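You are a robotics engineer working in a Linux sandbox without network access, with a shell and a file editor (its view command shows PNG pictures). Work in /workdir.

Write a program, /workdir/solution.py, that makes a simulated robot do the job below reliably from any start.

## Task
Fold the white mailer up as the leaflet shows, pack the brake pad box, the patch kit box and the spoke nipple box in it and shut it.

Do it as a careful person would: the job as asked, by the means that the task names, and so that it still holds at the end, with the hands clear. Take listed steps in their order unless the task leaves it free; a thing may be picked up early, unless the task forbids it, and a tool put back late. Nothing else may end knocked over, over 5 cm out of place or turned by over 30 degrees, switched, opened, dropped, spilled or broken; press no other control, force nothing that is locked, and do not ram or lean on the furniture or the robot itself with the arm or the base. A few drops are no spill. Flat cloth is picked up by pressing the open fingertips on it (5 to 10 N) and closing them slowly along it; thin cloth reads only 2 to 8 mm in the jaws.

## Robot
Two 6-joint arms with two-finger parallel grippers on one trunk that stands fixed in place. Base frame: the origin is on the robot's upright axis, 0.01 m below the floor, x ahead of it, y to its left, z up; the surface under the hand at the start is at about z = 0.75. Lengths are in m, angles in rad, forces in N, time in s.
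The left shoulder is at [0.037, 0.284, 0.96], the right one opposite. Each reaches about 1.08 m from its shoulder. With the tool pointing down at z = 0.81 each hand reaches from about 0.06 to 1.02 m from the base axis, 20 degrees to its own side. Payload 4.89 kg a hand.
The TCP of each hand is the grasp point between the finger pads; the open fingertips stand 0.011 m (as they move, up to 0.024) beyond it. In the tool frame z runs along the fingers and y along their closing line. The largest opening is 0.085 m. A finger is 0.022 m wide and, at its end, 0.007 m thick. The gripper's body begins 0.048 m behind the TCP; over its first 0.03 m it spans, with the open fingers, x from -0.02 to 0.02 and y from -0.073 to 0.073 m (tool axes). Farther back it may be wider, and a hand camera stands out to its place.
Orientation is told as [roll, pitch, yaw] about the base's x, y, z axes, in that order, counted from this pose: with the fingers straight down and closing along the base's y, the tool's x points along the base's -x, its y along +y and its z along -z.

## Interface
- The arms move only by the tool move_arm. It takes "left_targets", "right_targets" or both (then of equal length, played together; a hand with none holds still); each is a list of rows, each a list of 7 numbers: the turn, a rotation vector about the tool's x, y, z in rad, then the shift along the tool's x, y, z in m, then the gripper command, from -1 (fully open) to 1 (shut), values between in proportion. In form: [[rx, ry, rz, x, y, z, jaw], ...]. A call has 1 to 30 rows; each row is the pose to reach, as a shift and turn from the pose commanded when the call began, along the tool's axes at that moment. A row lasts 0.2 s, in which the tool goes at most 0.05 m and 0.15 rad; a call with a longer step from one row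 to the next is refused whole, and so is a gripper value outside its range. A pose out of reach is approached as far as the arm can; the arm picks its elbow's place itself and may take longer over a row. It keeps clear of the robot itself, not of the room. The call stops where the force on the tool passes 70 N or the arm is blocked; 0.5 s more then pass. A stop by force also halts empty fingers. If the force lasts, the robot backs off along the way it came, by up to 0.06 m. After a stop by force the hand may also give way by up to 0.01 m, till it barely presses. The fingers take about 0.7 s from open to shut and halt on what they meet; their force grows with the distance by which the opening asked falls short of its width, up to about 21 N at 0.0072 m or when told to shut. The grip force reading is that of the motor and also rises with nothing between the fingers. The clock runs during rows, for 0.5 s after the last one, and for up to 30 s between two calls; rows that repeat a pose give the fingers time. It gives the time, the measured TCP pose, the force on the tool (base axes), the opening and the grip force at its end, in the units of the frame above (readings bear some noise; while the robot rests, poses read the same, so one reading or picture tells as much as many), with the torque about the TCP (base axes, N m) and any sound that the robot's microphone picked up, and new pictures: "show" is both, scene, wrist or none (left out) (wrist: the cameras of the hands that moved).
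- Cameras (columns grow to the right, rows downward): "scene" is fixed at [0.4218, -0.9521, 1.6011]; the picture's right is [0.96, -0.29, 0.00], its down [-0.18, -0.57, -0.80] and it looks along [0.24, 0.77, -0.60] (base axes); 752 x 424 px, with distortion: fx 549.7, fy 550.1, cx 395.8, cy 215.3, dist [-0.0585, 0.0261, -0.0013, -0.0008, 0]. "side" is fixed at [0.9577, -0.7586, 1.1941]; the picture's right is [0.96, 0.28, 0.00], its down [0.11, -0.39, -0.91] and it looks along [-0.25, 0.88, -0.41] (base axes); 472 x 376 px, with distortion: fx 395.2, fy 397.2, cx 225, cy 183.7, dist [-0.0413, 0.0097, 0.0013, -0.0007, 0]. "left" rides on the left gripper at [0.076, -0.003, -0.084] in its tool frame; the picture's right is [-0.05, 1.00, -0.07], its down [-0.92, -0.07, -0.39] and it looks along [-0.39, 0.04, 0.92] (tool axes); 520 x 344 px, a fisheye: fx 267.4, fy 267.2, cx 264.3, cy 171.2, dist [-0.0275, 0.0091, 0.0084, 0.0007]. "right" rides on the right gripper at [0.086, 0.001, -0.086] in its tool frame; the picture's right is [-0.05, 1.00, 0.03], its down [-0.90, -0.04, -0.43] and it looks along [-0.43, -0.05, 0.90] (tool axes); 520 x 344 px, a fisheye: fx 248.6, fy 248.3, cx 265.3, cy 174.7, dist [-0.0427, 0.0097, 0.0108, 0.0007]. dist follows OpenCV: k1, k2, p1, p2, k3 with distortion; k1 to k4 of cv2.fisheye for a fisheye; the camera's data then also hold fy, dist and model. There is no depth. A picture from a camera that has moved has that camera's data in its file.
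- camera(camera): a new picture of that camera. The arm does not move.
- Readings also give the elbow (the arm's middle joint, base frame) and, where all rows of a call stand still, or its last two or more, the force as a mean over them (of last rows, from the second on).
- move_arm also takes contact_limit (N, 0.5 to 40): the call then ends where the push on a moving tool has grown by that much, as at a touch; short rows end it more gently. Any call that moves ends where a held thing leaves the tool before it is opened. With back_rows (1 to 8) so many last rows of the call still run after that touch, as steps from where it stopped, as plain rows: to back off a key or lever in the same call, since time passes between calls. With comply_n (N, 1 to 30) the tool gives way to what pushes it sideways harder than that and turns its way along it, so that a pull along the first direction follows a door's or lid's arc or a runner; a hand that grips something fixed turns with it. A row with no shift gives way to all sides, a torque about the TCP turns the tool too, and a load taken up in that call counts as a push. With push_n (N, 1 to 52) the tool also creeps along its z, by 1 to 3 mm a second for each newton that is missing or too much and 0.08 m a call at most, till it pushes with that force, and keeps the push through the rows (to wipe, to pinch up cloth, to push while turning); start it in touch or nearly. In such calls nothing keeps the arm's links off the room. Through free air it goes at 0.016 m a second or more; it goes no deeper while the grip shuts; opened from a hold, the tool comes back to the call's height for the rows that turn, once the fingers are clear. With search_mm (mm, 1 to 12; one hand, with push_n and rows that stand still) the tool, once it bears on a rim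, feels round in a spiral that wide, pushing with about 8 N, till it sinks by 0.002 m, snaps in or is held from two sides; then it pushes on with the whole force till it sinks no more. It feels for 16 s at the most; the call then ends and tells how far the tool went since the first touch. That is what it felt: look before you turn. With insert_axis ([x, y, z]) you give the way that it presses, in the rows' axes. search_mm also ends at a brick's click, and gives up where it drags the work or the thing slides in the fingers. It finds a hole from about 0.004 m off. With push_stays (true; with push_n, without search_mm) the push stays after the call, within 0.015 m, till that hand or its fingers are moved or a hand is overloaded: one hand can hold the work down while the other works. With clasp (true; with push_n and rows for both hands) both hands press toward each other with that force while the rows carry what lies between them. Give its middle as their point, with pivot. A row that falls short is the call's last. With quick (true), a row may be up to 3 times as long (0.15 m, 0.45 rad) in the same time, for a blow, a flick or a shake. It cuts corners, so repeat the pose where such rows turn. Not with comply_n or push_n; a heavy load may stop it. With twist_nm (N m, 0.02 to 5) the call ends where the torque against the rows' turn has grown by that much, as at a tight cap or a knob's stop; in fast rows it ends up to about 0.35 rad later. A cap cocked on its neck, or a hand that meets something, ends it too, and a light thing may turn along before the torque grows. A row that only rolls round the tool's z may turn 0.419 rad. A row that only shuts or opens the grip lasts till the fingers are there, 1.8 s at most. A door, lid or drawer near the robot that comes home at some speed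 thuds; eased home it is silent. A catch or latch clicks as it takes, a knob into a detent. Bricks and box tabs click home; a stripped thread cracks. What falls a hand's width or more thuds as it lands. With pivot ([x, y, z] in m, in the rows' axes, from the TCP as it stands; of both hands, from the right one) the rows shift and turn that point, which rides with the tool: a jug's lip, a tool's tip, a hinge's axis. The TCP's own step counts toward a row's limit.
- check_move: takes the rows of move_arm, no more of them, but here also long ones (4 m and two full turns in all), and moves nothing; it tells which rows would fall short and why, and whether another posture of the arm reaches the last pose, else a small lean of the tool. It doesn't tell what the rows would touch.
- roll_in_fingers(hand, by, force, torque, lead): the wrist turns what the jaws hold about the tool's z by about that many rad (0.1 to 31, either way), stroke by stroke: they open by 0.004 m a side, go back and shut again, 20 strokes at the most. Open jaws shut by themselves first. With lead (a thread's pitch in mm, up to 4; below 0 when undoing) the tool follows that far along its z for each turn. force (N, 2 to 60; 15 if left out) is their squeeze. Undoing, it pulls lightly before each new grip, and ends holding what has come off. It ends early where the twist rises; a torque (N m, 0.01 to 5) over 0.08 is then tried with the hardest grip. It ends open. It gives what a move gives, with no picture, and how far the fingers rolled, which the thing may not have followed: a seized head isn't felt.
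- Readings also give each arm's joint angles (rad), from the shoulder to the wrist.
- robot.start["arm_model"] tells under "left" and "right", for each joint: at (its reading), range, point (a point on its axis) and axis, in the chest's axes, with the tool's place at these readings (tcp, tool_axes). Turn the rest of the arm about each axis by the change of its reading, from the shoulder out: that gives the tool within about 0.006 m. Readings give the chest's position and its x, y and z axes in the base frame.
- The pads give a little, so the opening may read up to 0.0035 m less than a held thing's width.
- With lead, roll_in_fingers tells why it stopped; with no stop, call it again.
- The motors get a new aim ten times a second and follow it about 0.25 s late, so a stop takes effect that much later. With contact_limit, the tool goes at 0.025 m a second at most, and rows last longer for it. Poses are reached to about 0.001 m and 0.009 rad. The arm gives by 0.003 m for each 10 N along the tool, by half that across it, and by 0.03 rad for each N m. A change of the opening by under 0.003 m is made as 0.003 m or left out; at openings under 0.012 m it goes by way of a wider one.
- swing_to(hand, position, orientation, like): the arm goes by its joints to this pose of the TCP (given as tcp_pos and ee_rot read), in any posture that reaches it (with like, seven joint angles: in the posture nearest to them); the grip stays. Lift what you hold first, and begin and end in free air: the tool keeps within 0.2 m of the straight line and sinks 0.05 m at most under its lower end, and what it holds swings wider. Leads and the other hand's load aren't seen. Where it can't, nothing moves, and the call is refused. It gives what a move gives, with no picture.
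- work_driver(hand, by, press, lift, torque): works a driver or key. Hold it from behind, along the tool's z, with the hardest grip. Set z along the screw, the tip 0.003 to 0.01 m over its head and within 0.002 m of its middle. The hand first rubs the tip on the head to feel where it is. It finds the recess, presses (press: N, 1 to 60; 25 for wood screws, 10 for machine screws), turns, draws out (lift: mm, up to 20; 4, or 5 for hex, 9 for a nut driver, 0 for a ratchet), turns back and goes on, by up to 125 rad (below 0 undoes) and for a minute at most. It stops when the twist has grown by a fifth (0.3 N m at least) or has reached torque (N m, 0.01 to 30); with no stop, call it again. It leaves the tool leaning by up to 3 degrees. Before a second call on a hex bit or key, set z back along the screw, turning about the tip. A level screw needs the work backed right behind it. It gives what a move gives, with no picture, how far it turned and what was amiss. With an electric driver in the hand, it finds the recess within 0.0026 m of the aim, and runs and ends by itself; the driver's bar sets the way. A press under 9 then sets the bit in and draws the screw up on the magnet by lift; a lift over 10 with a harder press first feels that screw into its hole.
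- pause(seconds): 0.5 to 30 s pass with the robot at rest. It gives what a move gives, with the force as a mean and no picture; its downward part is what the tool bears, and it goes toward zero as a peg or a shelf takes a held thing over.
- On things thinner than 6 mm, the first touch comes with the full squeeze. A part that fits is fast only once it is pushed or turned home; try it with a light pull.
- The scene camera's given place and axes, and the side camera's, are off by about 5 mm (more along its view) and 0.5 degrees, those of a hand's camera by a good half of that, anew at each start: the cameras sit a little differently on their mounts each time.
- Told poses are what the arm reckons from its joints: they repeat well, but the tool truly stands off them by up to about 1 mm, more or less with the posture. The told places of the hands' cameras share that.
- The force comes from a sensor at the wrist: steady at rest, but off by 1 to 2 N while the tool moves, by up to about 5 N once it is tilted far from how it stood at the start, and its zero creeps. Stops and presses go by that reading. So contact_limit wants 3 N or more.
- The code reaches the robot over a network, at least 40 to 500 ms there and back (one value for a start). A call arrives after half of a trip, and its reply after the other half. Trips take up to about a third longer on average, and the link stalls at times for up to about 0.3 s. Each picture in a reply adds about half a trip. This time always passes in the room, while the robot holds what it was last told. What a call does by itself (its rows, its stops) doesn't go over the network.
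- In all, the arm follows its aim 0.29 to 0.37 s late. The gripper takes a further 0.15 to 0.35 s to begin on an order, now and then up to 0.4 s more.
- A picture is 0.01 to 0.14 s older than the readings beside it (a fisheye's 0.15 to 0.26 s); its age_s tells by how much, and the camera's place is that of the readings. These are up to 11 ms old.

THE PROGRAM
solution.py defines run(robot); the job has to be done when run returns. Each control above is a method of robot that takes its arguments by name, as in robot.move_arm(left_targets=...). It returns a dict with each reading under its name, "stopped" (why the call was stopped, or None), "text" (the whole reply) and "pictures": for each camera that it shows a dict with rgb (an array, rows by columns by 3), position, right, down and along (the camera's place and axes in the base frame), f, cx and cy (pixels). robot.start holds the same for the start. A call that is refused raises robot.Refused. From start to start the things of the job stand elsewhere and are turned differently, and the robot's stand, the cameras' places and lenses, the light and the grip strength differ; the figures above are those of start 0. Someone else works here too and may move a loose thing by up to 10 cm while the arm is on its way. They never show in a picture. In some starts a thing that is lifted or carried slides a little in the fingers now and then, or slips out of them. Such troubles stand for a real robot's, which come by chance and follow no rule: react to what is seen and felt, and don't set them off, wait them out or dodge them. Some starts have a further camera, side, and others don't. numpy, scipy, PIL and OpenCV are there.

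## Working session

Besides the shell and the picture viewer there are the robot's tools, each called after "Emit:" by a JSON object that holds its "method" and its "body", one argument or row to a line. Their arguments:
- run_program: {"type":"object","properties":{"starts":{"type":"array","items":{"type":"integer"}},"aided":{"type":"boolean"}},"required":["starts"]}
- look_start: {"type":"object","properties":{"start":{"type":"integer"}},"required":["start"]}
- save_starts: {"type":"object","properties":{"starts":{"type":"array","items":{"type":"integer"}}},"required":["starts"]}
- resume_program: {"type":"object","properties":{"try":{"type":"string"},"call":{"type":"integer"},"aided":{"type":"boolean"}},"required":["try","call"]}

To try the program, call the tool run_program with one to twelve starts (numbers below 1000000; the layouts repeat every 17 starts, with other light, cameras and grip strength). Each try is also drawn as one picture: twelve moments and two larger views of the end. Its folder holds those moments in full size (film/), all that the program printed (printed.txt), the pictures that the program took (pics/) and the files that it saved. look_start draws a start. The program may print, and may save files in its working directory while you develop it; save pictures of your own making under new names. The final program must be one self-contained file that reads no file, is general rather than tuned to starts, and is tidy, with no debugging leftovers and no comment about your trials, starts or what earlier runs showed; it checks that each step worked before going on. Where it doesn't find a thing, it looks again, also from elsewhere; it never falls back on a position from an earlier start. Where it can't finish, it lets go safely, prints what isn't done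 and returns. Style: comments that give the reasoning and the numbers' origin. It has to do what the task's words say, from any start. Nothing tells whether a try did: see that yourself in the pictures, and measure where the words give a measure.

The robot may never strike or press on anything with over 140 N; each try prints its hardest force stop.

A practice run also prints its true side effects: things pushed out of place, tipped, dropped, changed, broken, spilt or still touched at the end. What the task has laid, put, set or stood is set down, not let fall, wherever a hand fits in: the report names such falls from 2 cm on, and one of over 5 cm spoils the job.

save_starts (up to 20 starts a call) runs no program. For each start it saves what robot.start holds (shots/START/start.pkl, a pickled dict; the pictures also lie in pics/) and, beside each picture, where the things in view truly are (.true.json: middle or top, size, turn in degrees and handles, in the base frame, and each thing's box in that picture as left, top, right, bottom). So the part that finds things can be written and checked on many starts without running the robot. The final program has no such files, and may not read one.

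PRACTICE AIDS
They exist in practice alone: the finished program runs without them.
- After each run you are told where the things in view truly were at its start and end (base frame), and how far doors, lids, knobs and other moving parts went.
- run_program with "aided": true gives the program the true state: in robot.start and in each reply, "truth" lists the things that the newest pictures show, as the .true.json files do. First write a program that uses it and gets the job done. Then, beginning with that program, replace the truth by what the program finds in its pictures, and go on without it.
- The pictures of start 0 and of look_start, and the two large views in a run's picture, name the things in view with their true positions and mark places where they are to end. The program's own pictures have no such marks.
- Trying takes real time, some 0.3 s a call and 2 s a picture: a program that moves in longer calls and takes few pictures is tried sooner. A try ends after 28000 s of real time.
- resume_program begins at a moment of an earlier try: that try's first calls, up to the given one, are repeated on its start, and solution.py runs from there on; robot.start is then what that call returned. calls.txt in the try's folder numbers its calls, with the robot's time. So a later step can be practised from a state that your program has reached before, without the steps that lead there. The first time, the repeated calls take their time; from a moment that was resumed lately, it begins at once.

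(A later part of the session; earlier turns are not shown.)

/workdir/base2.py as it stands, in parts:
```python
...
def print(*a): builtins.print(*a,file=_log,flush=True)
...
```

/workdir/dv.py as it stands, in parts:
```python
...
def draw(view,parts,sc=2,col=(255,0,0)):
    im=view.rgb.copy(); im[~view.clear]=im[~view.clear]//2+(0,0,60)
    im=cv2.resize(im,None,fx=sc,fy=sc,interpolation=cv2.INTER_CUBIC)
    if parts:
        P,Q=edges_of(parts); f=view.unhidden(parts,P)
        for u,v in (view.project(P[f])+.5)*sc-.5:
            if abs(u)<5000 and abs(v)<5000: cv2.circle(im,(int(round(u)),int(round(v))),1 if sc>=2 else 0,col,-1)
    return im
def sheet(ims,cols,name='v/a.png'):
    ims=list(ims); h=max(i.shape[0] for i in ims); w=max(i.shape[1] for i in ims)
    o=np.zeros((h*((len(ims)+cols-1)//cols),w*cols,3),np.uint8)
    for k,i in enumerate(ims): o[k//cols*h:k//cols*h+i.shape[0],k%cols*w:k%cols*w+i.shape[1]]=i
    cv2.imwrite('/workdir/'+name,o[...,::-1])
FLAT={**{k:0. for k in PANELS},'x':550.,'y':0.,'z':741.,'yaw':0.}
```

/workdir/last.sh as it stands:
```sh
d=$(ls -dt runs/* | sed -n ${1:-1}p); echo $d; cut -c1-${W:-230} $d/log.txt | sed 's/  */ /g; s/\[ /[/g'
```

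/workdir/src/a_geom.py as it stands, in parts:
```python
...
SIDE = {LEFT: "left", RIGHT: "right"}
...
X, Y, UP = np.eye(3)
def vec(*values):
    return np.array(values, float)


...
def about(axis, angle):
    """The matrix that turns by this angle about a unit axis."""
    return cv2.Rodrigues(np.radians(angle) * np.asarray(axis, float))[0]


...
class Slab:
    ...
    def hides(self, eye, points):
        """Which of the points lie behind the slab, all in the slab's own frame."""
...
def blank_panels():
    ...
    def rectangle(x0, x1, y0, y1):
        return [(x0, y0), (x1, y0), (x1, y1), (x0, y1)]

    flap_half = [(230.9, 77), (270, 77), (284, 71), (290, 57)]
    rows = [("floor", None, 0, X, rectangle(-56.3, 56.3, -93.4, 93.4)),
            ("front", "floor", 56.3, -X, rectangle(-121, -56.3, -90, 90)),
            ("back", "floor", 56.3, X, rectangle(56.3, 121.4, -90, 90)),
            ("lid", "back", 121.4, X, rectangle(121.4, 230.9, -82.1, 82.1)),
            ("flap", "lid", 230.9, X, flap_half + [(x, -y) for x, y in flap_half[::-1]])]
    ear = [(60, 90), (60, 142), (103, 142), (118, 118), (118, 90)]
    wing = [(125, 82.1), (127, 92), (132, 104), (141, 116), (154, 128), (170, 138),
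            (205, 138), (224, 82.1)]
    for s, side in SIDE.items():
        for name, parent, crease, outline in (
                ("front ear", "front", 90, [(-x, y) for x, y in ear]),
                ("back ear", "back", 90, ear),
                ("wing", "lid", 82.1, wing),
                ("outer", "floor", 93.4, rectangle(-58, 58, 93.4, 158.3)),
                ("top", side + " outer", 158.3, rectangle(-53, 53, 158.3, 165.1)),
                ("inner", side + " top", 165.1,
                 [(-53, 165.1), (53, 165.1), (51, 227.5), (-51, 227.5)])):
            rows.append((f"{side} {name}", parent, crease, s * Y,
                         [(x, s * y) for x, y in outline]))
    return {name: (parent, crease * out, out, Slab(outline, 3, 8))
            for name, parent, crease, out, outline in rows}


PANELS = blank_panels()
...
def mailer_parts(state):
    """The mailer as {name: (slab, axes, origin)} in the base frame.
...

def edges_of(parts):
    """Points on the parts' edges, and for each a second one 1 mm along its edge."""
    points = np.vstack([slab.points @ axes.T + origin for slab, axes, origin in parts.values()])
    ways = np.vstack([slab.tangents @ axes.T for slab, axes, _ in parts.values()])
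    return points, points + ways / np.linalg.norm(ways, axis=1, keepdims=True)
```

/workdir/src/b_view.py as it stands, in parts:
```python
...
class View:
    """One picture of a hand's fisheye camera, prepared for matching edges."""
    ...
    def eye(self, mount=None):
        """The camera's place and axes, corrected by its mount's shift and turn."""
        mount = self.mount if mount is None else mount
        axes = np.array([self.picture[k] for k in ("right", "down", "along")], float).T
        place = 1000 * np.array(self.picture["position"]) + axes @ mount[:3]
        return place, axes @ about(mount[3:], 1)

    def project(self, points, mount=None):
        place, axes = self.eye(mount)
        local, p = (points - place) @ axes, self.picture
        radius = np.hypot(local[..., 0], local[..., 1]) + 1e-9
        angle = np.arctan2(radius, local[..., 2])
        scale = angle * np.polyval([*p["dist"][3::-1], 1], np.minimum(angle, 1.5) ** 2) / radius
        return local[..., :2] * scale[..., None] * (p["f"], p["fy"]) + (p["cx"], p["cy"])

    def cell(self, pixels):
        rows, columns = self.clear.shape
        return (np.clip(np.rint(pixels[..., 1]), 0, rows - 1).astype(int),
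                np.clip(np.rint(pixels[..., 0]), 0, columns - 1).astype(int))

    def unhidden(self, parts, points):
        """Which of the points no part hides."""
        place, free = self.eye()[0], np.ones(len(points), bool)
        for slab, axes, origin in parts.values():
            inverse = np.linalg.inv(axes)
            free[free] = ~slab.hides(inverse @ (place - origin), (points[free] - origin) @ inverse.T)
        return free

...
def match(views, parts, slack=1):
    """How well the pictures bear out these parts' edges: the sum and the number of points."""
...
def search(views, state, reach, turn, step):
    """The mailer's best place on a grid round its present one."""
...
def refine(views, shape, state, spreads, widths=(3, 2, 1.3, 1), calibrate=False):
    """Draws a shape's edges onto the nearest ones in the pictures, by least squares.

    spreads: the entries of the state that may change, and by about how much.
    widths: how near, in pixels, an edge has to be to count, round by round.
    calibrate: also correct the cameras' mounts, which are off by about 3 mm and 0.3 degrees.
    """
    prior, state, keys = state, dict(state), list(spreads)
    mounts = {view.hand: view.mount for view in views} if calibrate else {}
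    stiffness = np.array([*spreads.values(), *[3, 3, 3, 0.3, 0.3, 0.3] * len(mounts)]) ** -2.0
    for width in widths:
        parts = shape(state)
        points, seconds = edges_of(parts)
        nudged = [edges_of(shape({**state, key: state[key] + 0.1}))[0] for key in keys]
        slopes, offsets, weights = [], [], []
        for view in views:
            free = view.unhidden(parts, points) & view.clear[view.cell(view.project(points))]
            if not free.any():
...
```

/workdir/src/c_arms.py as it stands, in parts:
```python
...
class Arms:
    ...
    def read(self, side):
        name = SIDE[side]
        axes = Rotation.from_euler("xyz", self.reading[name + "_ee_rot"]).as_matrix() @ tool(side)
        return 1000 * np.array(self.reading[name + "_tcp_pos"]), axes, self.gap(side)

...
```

```bash
cd /workdir && W=500 sh last.sh; cat runs/028*/printed.txt
```

```text
runs/028_start6
['stopped', 'text', 'time', 'left_tcp_pos', 'left_ee_rot', 'left_contact_force', 'left_torque', 'left_finger_gap', 'left_grip_force', 'left_joint angles', 'left_elbow', 'right_tcp_pos', 'right_ee_rot', 'right_contact_force', 'right_torque', 'right_finger_gap', 'right_grip_force', 'right_joint angles', 'right_elbow', 'chest position', 'chest axes', 'truth', 'pictures', 'arm_model']
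[]
361 10 29 {'stopped': None, 'left hand would fall short': "row 2 (row 2: the arm would meet the robot's body; short by 0.048 m and 0.0 rad; no clear posture reaches the last pose from here; it does with the tool turned by [-0.227, 0.122, -0.052] rad about the base axes)", 'pictures': {}}
left hand would fall short: row 2 (row 2: the arm would meet the robot's body; short by 0.048 m and 0.0 rad; no clear posture reaches the last pose from here; it does with the tool turned by [-0.227, 0.122, -0.052] rad about the base axes)
361 0 29 {'stopped': None, 'every row is in reach': '', 'pictures': {}}
every row is in reach
361 -10 29 {'stopped': None, 'every row is in reach': '', 'pictures': {}}
every row is in reach
330 -10 0 {'stopped': None, 'every row is in reach': '', 'pictures': {}}
every row is in reach
400 10 0 {'stopped': None, 'every row is in reach': '', 'pictures': {}}
every row is in reach
361 10 100 {'stopped': None, 'every row is in reach': '', 'pictures': {}}
every row is in reach
1100 0 0 {'stopped': None, 'left hand would fall short': 'row 1, 2 (row 1: joint 3 at its end (1 is at the shoulder); short by 0.151 m and 0.0 rad; no clear posture reaches the last pose from here)', 'pictures': {}}
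left hand would fall short: row 1, 2 (row 1: joint 3 at its end (1 is at the shoulder); short by 0.151 m and 0.0 rad; no clear posture reaches the last pose from here)
brake pad box 43.0 2 2.3 0.1 []
brake pad box 43.0 -1 -0.2 1.4 []
brake pad box 43.0 -4 -3.9 0.1 crack ['heard: crack', 'stopped in row 4 (left hand): the held thing left the tool; the commanded pose is now the measured one']
brake pad box 43.0 -7 -6.7 0.1 crack []
patch kit box 42.0 2 2.3 0.0 crack []
patch kit box 42.0 1 1.1 0.0 crack []
patch kit box 42.0 0 0.5 0.9 crack []
patch kit box 42.0 -0.5 -0.2 4.1 crack []
patch kit box 42.0 -1 -0.2 6.3 crack []
patch kit box 42.0 -1.5 -0.5 7.7 crack []
patch kit box 42.0 -2 -0.5 8.6 crack []
patch kit box 42.0 -2.5 -0.8 12.5 crack []
patch kit box 42.0 -3 -1.1 13.3 crack []
patch kit box 42.0 -4 -1.7 13.6 crack []
patch kit box 42.0 -5 -2.9 14.7 crack []
patch kit box 42.0 -6 -3.3 16.5 crack []
```

```bash
cd /workdir
cat > t2.py <<'E'
exec(open('dv.py').read())
ims=[]
for d in sys.argv[1:]:
    P=pickle.load(open(d+'/pics.pkl','rb')); mt={s:np.zeros(6) for s in SIDE}
    C=[p for p in P if p['tag']=='cal']; vs=[View(p['pic'],p['hand'],mt[p['hand']],p['blocks']) for p in C]
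    z=[p['z'] for p in P if p['tag']=='touch'][0]-3
    tr=truestate(C[-1]['truth'],z)
    st=search(vs[:2],FLAT,260,50,10); t1=time.time()
    for free in (1,0):
        for m in mt.values(): m[:]=0
        s2=refine(vs,mailer_parts,{**st,'z':z},dict(x=20,y=20,yaw=5,**({'z':10} if free else {})),widths=(6,4,2.5,1.5,1,1),calibrate=True)
        print(d,vec(*[s2[k]-tr[k] for k in('x','y','z','yaw')]),*mt.values(),round(time.time()-t1,1))
    print('  ',*[vec(*[q[k]-s2[k] for k in('x','y')],np.divide(*match([v],mailer_parts(s2)))*100) for v in vs for q in[refine([v],mailer_parts,s2,dict(x=5,y=5,yaw=2))]])
    ims+=[p['pic']['rgb'][40:300,110:410] for p in P if p['tag'][:3] in('box','low','hel')][:10]
sheet(ims,5)
E
cat >> dv.py <<'E'
LONG={'front':'front wall','back':'back wall','lid':'lid','flap':'tuck flap'}
for h in SIDE.values(): LONG.update({h+' front ear':h+' front ear',h+' back ear':h+' back ear',h+' wing':h+' lid wing',h+' outer':h+' outer wall',h+' top':h+' wall top',h+' inner':h+' inner wall'})
def truestate(T,z,prior=None,seen=None):
    from scipy.optimize import least_squares
    st=dict(prior or FLAT); st['z']=z
    T={k:v for k,v in T.items() if seen is None or k in seen}
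    got={k:T['white mailer '+v] for k,v in LONG.items() if 'white mailer '+v in T}
    for k,t in got.items(): st[k]=t['now']
    m=T.get('white mailer')
    if m: st.update(x=m['centre'][0]*1000,y=m['centre'][1]*1000,yaw=m['yaw']+90)
    def res(v):
        P=mailer_parts({**st,'x':v[0],'y':v[1],'yaw':v[2]}); r=[(v[0]-st['x']),(v[1]-st['y']),(v[2]-st['yaw'])]
        for k,t in got.items():
            par=PANELS[k][0]
            if par!='floor' and (par not in got or (PANELS[par][0]!='floor' and PANELS[par][0] not in got)): continue
            c=PANELS[k][1]+X*(174.85 if 'wing' in k else 89.6 if 'back e' in k else -89.7 if 'front e' in k else 0)
            r+=list((P[k][1]@c+P[k][2]-np.array(t['pivot'])*1000)[:2])
        return r
    st['x'],st['y'],st['yaw']=least_squares(res,[st['x'],st['y'],st['yaw']]).x
    return st
E
python3 t2.py runs/027_*
```

```text
runs/027_start10 [ 1.  -0.8  3.2 -0.3] [ 4.2  1.2  2.6 -0.3 -0.5  0.2] [ 4.3 -0.   6.2 -0.1 -0.1  0.1] 0.4
runs/027_start10 [ 1.3 -1.   0.  -0.1] [ 3.5 -0.5  5.1 -0.2 -0.4  0. ] [ 4.4 -0.7  9.1 -0.  -0.1 -0.2] 0.7
   [-2.8  0.9 19.4] [-1.2 -0.4 26.4] [-2.4  2.9 17.3] [ 0.   0.1 20. ] [-0.1  0.1 17.6] [-1.4 -0.9 25.7] [ 0.1 -0.1 27.2] [ 1.1  0.6 24.4]
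runs/027_start13 [ 0.  -1.3  1.6 -0.1] [ 2.9  2.2  2.   0.1 -0.3  0.2] [ 2.4 -1.8 -2.6 -0.1 -0.3  0.2] 0.4
runs/027_start13 [-0.  -1.4  0.  -0.1] [ 2.7  1.4  3.3  0.1 -0.3  0.1] [ 2.4 -2.3 -1.4 -0.  -0.3  0.2] 0.8
   [-0.6 -0.1 24.4] [-0.2  1.5 28.7] [ 0.7  0.4 20. ] [ 0.5 -0.2 23.6] [ 0.1  0.3 22.6] [-1.3 -0.5 25.7] [-0.6 -1.4 28.3] [ 0.2 -0.4 24.2]
runs/027_start6 [ 1.3 -3.2  0.8 -0.1] [-0.6  0.6  0.6 -0.  -0.1  0. ] [ 3.7  0.2 -0.7  0.1  0.1  0.1] 0.4
runs/027_start6 [ 1.3 -3.2  0.  -0.1] [-0.6  0.2  1.3 -0.  -0.1  0. ] [ 3.6 -0.2 -0.   0.1  0.1  0.1] 0.8
   [-1.   0.6 20.1] [-0.1  1.5 20.6] [ 0.2 -0.3 22.8] [-0.   0.4 23.8] [ 0.3 -0.7 22.9] [ 0.4 -0.2 20. ] [ 0.1 -0.2 23.2] [-1.2  0.1 21.3]
```

View /workdir/v/a.png

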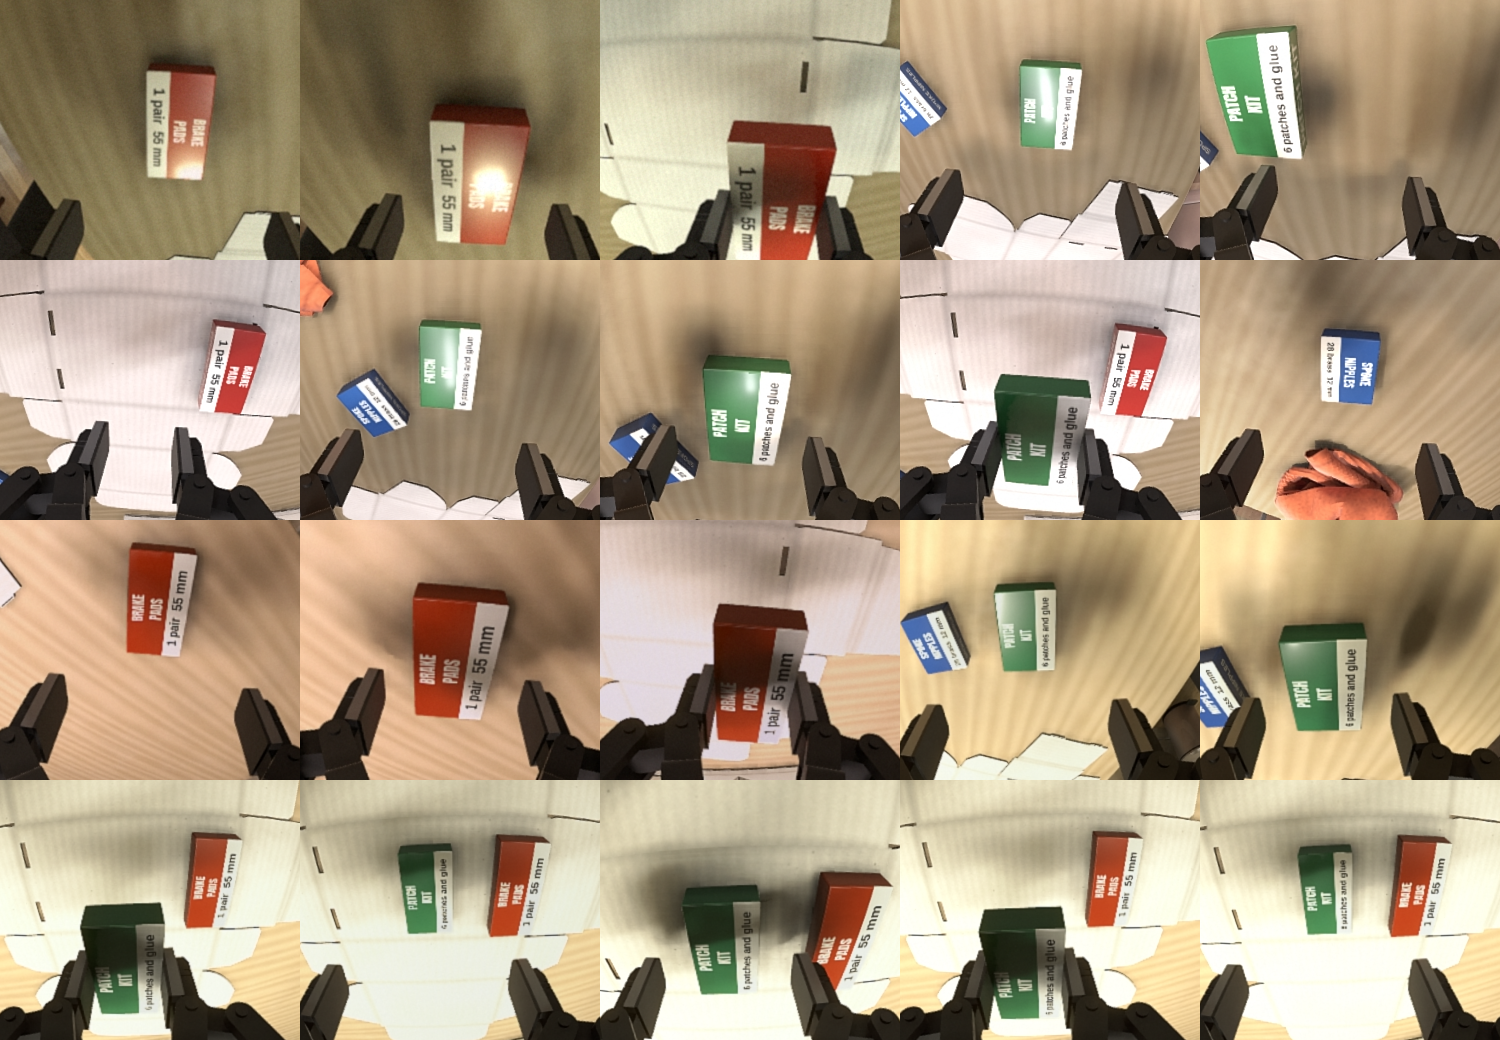

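```bash
cd /workdir && cat > t3.py <<'E'
exec(open('dv.py').read())
np.set_printoptions(precision=2)
exec(open('src/b_view.py').read().replace('[3, 3, 3, 0.3, 0.3, 0.3]','[30,30,30,3,3,3]'))
ims=[]
for d in sys.argv[1:]:
    P=pickle.load(open(d+'/pics.pkl','rb'))
    C=[p for p in P if p['tag']=='cal']
    z=[p['z'] for p in P if p['tag']=='touch'][0]-3
    for p in sorted(C,key=lambda p:-p['hand']):
        tr=truestate(p['truth'],z); v=View(p['pic'],p['hand'],np.zeros(6),p['blocks'])
        refine([v],mailer_parts,tr,{},widths=(6,4,2.5,1.5,1,1),calibrate=True)
        print(p['hand'],v.mount,np.divide(*match([v],mailer_parts(tr))).round(2),p['pic'].get('age_s'),vec(tr['x'],tr['y'],tr['yaw']),p['pic']['f'])
        ims.append(draw(v,mailer_parts(tr),3)[:900,200:1400])
sheet(ims[2:3],1)
E
python3 t3.py runs/027_*
```

```text
1 [ 3.19 -5.58  6.57 -0.78 -0.24  0.04] 0.2 0.203 [376.97  21.96  35.87] 267.0
1 [ 2.28 -3.63  0.58 -0.24 -0.25 -0.  ] 0.17 0.18 [377.03  21.98  35.89] 267.0
1 [ 6.15 -0.23  4.92 -0.06 -0.51 -0.15] 0.2 0.197 [377.03  21.98  35.89] 267.0
1 [ 6.42  4.7   4.23  0.62 -0.68  0.35] 0.18 0.181 [377.03  21.98  35.89] 267.0
-1 [-0.41 -6.35 10.55 -0.66  0.47 -0.4 ] 0.29 0.203 [377.03  21.98  35.89] 234.3
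-1 [-1.85  1.16  7.53  0.03  0.54  0.28] 0.25 0.221 [377.03  21.98  35.89] 234.3
-1 [ 7.83 -1.62  8.99 -0.16 -0.44 -0.32] 0.28 0.218 [377.03  21.98  35.89] 234.3
-1 [ 2.27 -5.34  7.11 -0.52  0.09 -0.08] 0.25 0.222 [377.03  21.98  35.89] 234.3
1 [ 2.67 -2.44  4.6  -0.32 -0.12  0.2 ] 0.25 0.221 [432.34  57.17 -14.87] 272.4
1 [-0.97 -2.99  2.17 -0.22 -0.    0.33] 0.21 0.216 [432.37  57.17 -14.86] 272.4
1 [ 5.99  1.1   2.51  0.19 -0.6  -0.11] 0.25 0.221 [432.37  57.17 -14.86] 272.4
1 [ 5.27  7.18  2.11  1.13 -0.56  0.26] 0.23 0.226 [432.37  57.17 -14.86] 272.4
-1 [-0.   -7.47  0.31 -0.61  0.08 -0.11] 0.3 0.156 [432.37  57.17 -14.86] 244.7
-1 [ 9.36 -7.43 -2.34 -0.57 -0.97 -0.44] 0.22 0.153 [432.37  57.17 -14.86] 244.7
-1 [ 8.57 -2.25 -1.55 -0.06 -0.8  -0.19] 0.3 0.159 [432.37  57.17 -14.86] 244.7
-1 [ 3.56 -6.76 -3.82 -0.58 -0.37  0.13] 0.25 0.162 [432.37  57.17 -14.86] 244.7
1 [-0.95 -4.59  2.19 -0.35 -0.04 -0.09] 0.21 0.239 [733.98  70.23 -16.88] 267.2
1 [-7.48 -3.91 -0.05 -0.44  0.5   0.07] 0.21 0.239 [734.06  70.22 -16.86] 267.2
1 [ 3.19 -0.56  0.82  0.15 -0.29 -0.14] 0.24 0.241 [734.06  70.22 -16.86] 267.2
1 [ 6.15  3.95  2.96  0.4  -0.75  0.27] 0.24 0.229 [734.06  70.22 -16.86] 267.2
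-1 [ 3.1   3.4  -2.75  0.38  0.31  0.79] 0.24 0.159 [734.01  70.23 -16.87] 244.8
-1 [ 8.59 -7.15 -1.54 -0.7  -0.17 -0.27] 0.2 0.178 [734.06  70.22 -16.86] 244.8
-1 [ 8.07  0.04 -0.66  0.44 -0.21 -0.01] 0.23 0.177 [734.06  70.22 -16.86] 244.8
-1 [ 9.86 -4.13 -2.52 -0.22 -0.77 -0.03] 0.23 0.155 [734.06  70.22 -16.86] 244.8
```

View /workdir/v/a.png

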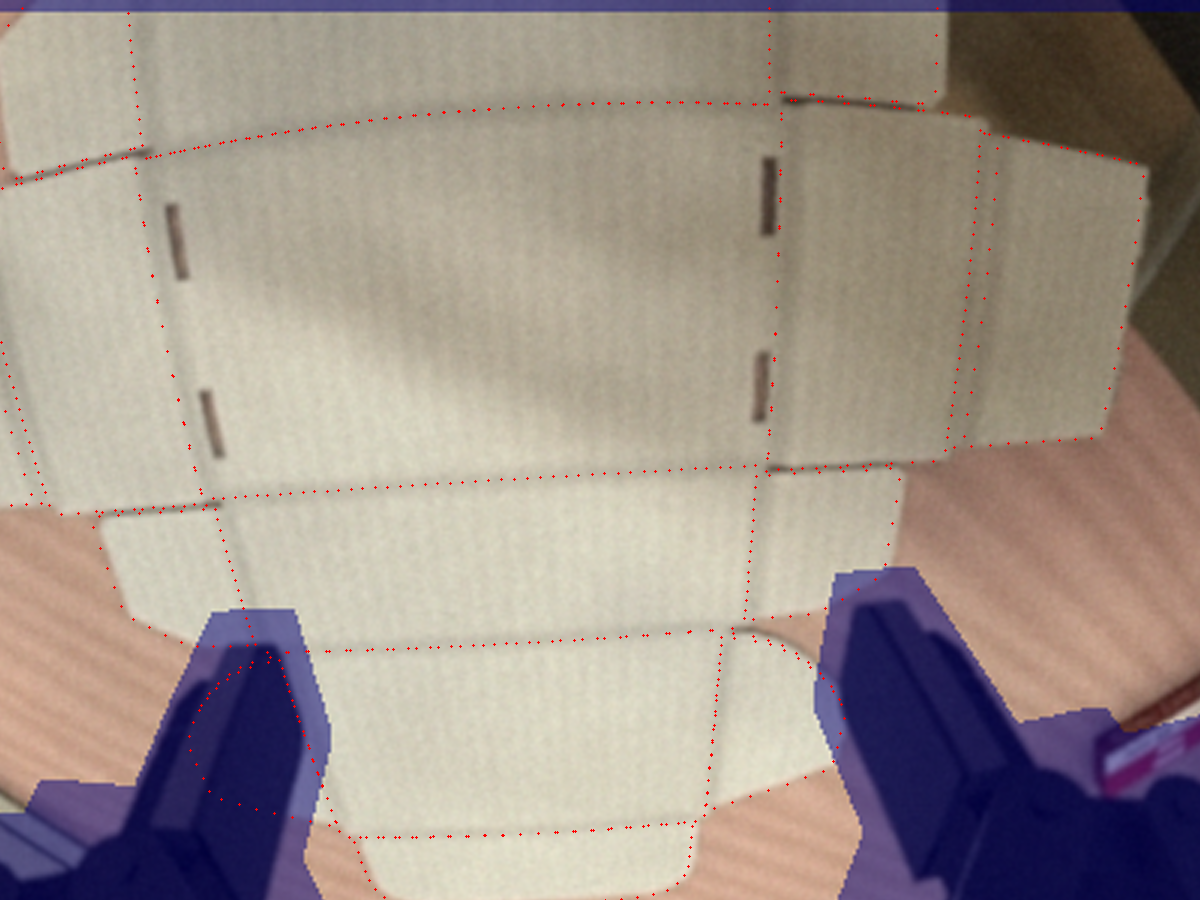

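```bash
cd /workdir && cat > t4.py <<'E'
exec(open('dv.py').read())
acc={}
for s in range(17):
    T={t['name']:t for f in glob.glob(f'shots/{s}/pics/*.true.json') for t in json.load(open(f))['things']}
    tr=truestate(T,0); R=about(UP,tr['yaw']); o=vec(tr['x'],tr['y'],0)
    for k,v in LONG.items():
        t=T.get('white mailer '+v)
        if t: acc.setdefault(k,[]).append([(R.T@(np.array(q)*1000-o))[:2] for q in(t['centre'],t['pivot'],t.get('handles',[t['centre']])[0])])
for k,v in acc.items(): print(k,len(v),*np.mean(v,0),np.std(v,0).max().round(2))
E
python3 t4.py; cd src; python3 - <<'E'
s=open('a_geom.py').read()
s=s.replace('''def edges_of(parts):''','''def telling(parts):
    """Which edge points show as true edges: a crease that lies flat is only a soft band."""
    marks = {name: np.ones(len(slab.points), bool) for name, (slab, _, _) in parts.items()}
    for name, (parent, crease, out, _) in PANELS.items():
        if name in parts and parent in parts and parts[name][1][:, 2] @ parts[parent][1][:, 2] > 0.9:
            for panel in (name, parent):
                marks[panel] &= np.abs((parts[panel][0].points - crease) @ out) > 0.1
    return np.hstack(list(marks.values()))


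def edges_of(parts):''')
open('a_geom.py','w').write(s)
s=open('b_view.py').read()
s=s.replace('''"""Which of the points no part hides."""
        place, free = self.eye()[0], np.ones(len(points), bool)''','''"""Which of the parts' edge points should show."""
        place, free = self.eye()[0], telling(parts)''')
open('b_view.py','w').write(s)
E
cd ..; cat > t5.py <<'E'
exec(open('dv.py').read())
exec(open('src/b_view.py').read().replace('[3, 3, 3, 0.3, 0.3, 0.3]','[6,6,6,.6,.6,.6]'))
xs=np.arange(-135,305,.25); ys=np.arange(-10,245,.25); Xg,Yg=np.meshgrid(xs,ys); A=0; W=0
for d in glob.glob('runs/027*'):
    P=pickle.load(open(d+'/pics.pkl','rb')); z=[p['z'] for p in P if p['tag']=='touch'][0]-3
    for p in [p for p in P if p['tag']=='cal']:
        tr=truestate(p['truth'],z); v=View(p['pic'],p['hand'],np.zeros(6),p['blocks'])
        refine([v],mailer_parts,tr,{},widths=(6,4,2.5,1.5,1.5),calibrate=True)
        for m in(1,-1):
            Q=np.dstack([Xg,m*Yg,0*Xg+3])@about(UP,tr['yaw']).T+(tr['x'],tr['y'],z); uv=v.project(Q)
            dd=Q-v.eye()[0]; w=v.clear[v.cell(uv)]*(200/np.linalg.norm(dd,axis=2))**6
            A=A+w[...,None]*cv2.remap(v.rgb,uv.astype(np.float32),None,cv2.INTER_CUBIC); W=W+w
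im=A/(W[...,None]+1e-9); np.save('v/mosaic.npy',im.astype(np.float32))
E
python3 t5.py; cat > t6.py <<'E'
exec(open('dv.py').read())
im=np.load('v/mosaic.npy'); im=np.clip((im-90)*1.8,0,255).astype(np.uint8)
P,_=edges_of(mailer_parts({**FLAT,'x':0}))
for x,y,_ in P: cv2.circle(im,(int(round((x+135)*4)),int(round((y+10)*4))),2,(255,0,0),-1)
sheet([im],1)
E
python3 t6.py
```

```text
front 10 [-88.6   0. ] [-56.4   0. ] [-88.6   0. ] 0.35
back 11 [89.1  0.1] [56.3  0.1] [89.1  0.1] 0.35
lid 7 [176.3  -0.1] [121.4  -0. ] [176.3  -0.1] 0.25
left front ear 14 [-87.8 115. ] [-89.7  89.9] [-83.7 134.4] 0.36
left back ear 16 [ 87.7 115.2] [89.6 89.9] [ 83.8 134.4] 0.35
left wing 11 [176.4 106.1] [174.8  82.1] [187.8 130.1] 0.42
left outer 15 [  0.1 126.1] [-0.  93.4] [  0.1 126.1] 0.31
left top 15 [ -0.  161.9] [ -0.1 158.3] [ -0.  161.9] 0.32
left inner 15 [ -0.1 197.2] [  0.1 165.1] [ -0.  221.6] 0.37
right top 13 [   0.  -161.8] [  -0.1 -158.2] [   0.  -161.8] 0.32
right inner 13 [   0.  -197.1] [  -0.  -165.1] [  -0.  -221.5] 0.33
right back ear 12 [  87.7 -114.9] [ 89.6 -89.8] [  83.9 -134.4] 0.38
right wing 9 [ 176.8 -105.9] [175. -82.] [ 187.8 -129.8] 0.4
right outer 10 [  -0. -126.] [  0.  -93.3] [  -0. -126.] 0.35
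right front ear 6 [ -87.8 -115. ] [-89.7 -90. ] [ -83.8 -134.5] 0.42
flap 3 [260.1   0.2] [231.   -0.2] [281.3   0.3] 0.38
```

View /workdir/v/a.png

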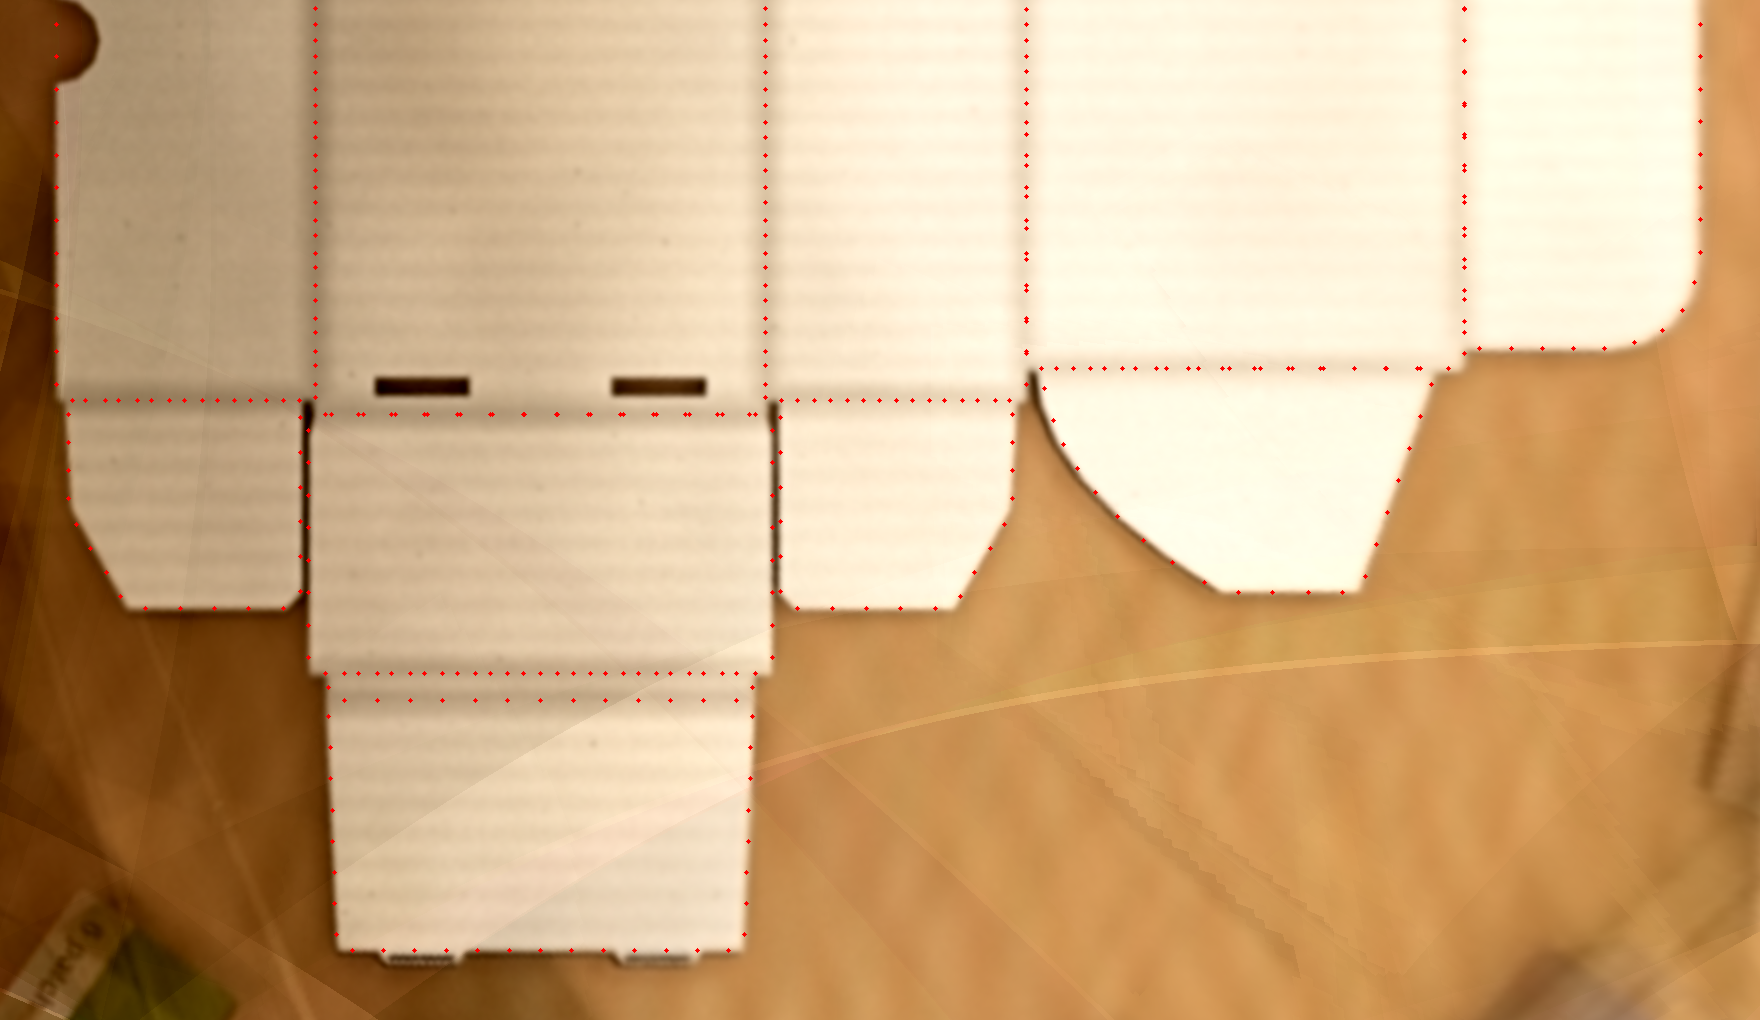

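```bash
cd /workdir && python3 - <<'E'
s=open('src/a_geom.py').read()
s=s.replace("(118, 118), (118, 90)]","(117.5, 118), (118.8, 90)]").replace("[(125, 82.1), (127, 92), (132, 104), (141, 116), (154, 128), (170, 138),","[(123.8, 82.1), (126, 92), (131.5, 104), (140.5, 116), (154, 128), (170, 138),")
s=s.replace("(51, 227.5), (-51, 227.5)","(51, 227.8), (-51, 227.8)").replace("rectangle(-53, 53, 158.3","rectangle(-53.5, 53.5, 158.3").replace("[(-53, 165.1), (53, 165.1)","[(-53.5, 165.1), (53.5, 165.1)")
open('src/a_geom.py','w').write(s)
E
python3 t2.py runs/027_*;  python3 t3.py runs/027_*6
```

```text
runs/027_start10 [-0.3  0.2  0.7  0.2] [-0.2 -0.9  3.7 -0.3  0.1 -0.1] [ 1.6 -0.2  8.1 -0.1  0.3 -0.3] 0.2
runs/027_start10 [-0.3  0.1  0.   0.2] [-0.3 -1.2  4.3 -0.3  0.2 -0.2] [ 1.6 -0.4  8.8 -0.   0.3 -0.4] 0.4
   [-0.7 -0.  47.9] [ 0.1  0.3 57.5] [ 0.3 -0.2 53.3] [ 0.4 -0.2 56.7] [-0.5  0.3 54. ] [ 0.1  0.  62.2] [-0.2 -0.1 64.6] [ 0.2  0.1 61.3]
runs/027_start13 [-0.1  0.5  0.8  0.1] [ 0.   0.6  2.3 -0.   0.1 -0.1] [ 2.1 -1.3 -2.3 -0.  -0.1 -0.1] 0.2
runs/027_start13 [-0.2  0.4  0.   0.1] [-0.   0.3  2.9 -0.   0.1 -0.1] [ 2.1 -1.6 -1.6 -0.  -0.1 -0.1] 0.4
   [-0.6  0.1 54.8] [ 0.   0.4 60. ] [ 0.3 -0.5 61.4] [ 0.1  0.2 62.4] [ 0.2  0.5 61.2] [ 0.1 -0.1 63.9] [-0.1 -0.1 64.8] [-0.1 -0.1 62.1]
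runs/027_start6 [ 1.  -0.3  0.8 -0.1] [-2.   0.1 -0.  -0.1  0.1  0. ] [ 3.3 -0.8 -1.7 -0.   0.2  0.2] 0.2
runs/027_start6 [ 1.  -0.3  0.  -0.1] [-2.1 -0.3  0.7 -0.1  0.1  0. ] [ 3.3 -1.1 -1.  -0.   0.2  0.2] 0.4
   [-0.5 -0.1 50.8] [ 0.   0.3 54.4] [ 0.3 -0.2 59.9] [ 0.  -0.1 60.6] [ 0.1 -0.4 59.7] [ 0.   0.3 59.6] [ 0.   0.2 61.3] [-0.2  0.3 59.8]
1 [-3.03 -0.65  0.41 -0.01  0.22 -0.23] 0.52 0.239 [733.98  70.23 -16.88] 267.2
1 [-3.05 -0.06  0.54 -0.07  0.08 -0.13] 0.6 0.239 [734.06  70.22 -16.86] 267.2
1 [-1.92 -0.88  0.24  0.01  0.16 -0.02] 0.61 0.241 [734.06  70.22 -16.86] 267.2
1 [-1.5  -1.38  0.07 -0.25  0.26 -0.02] 0.6 0.229 [734.06  70.22 -16.86] 267.2
-1 [ 2.5  -2.   -1.42 -0.07  0.39  0.22] 0.55 0.159 [734.01  70.23 -16.87] 244.8
-1 [ 3.79 -1.36 -1.14 -0.08  0.27  0.06] 0.6 0.178 [734.06  70.22 -16.86] 244.8
-1 [ 2.71 -1.41 -1.3   0.12  0.27  0.11] 0.61 0.177 [734.06  70.22 -16.86] 244.8
-1 [ 2.84 -1.81 -1.1  -0.09  0.18  0.04] 0.6 0.155 [734.06  70.22 -16.86] 244.8
```

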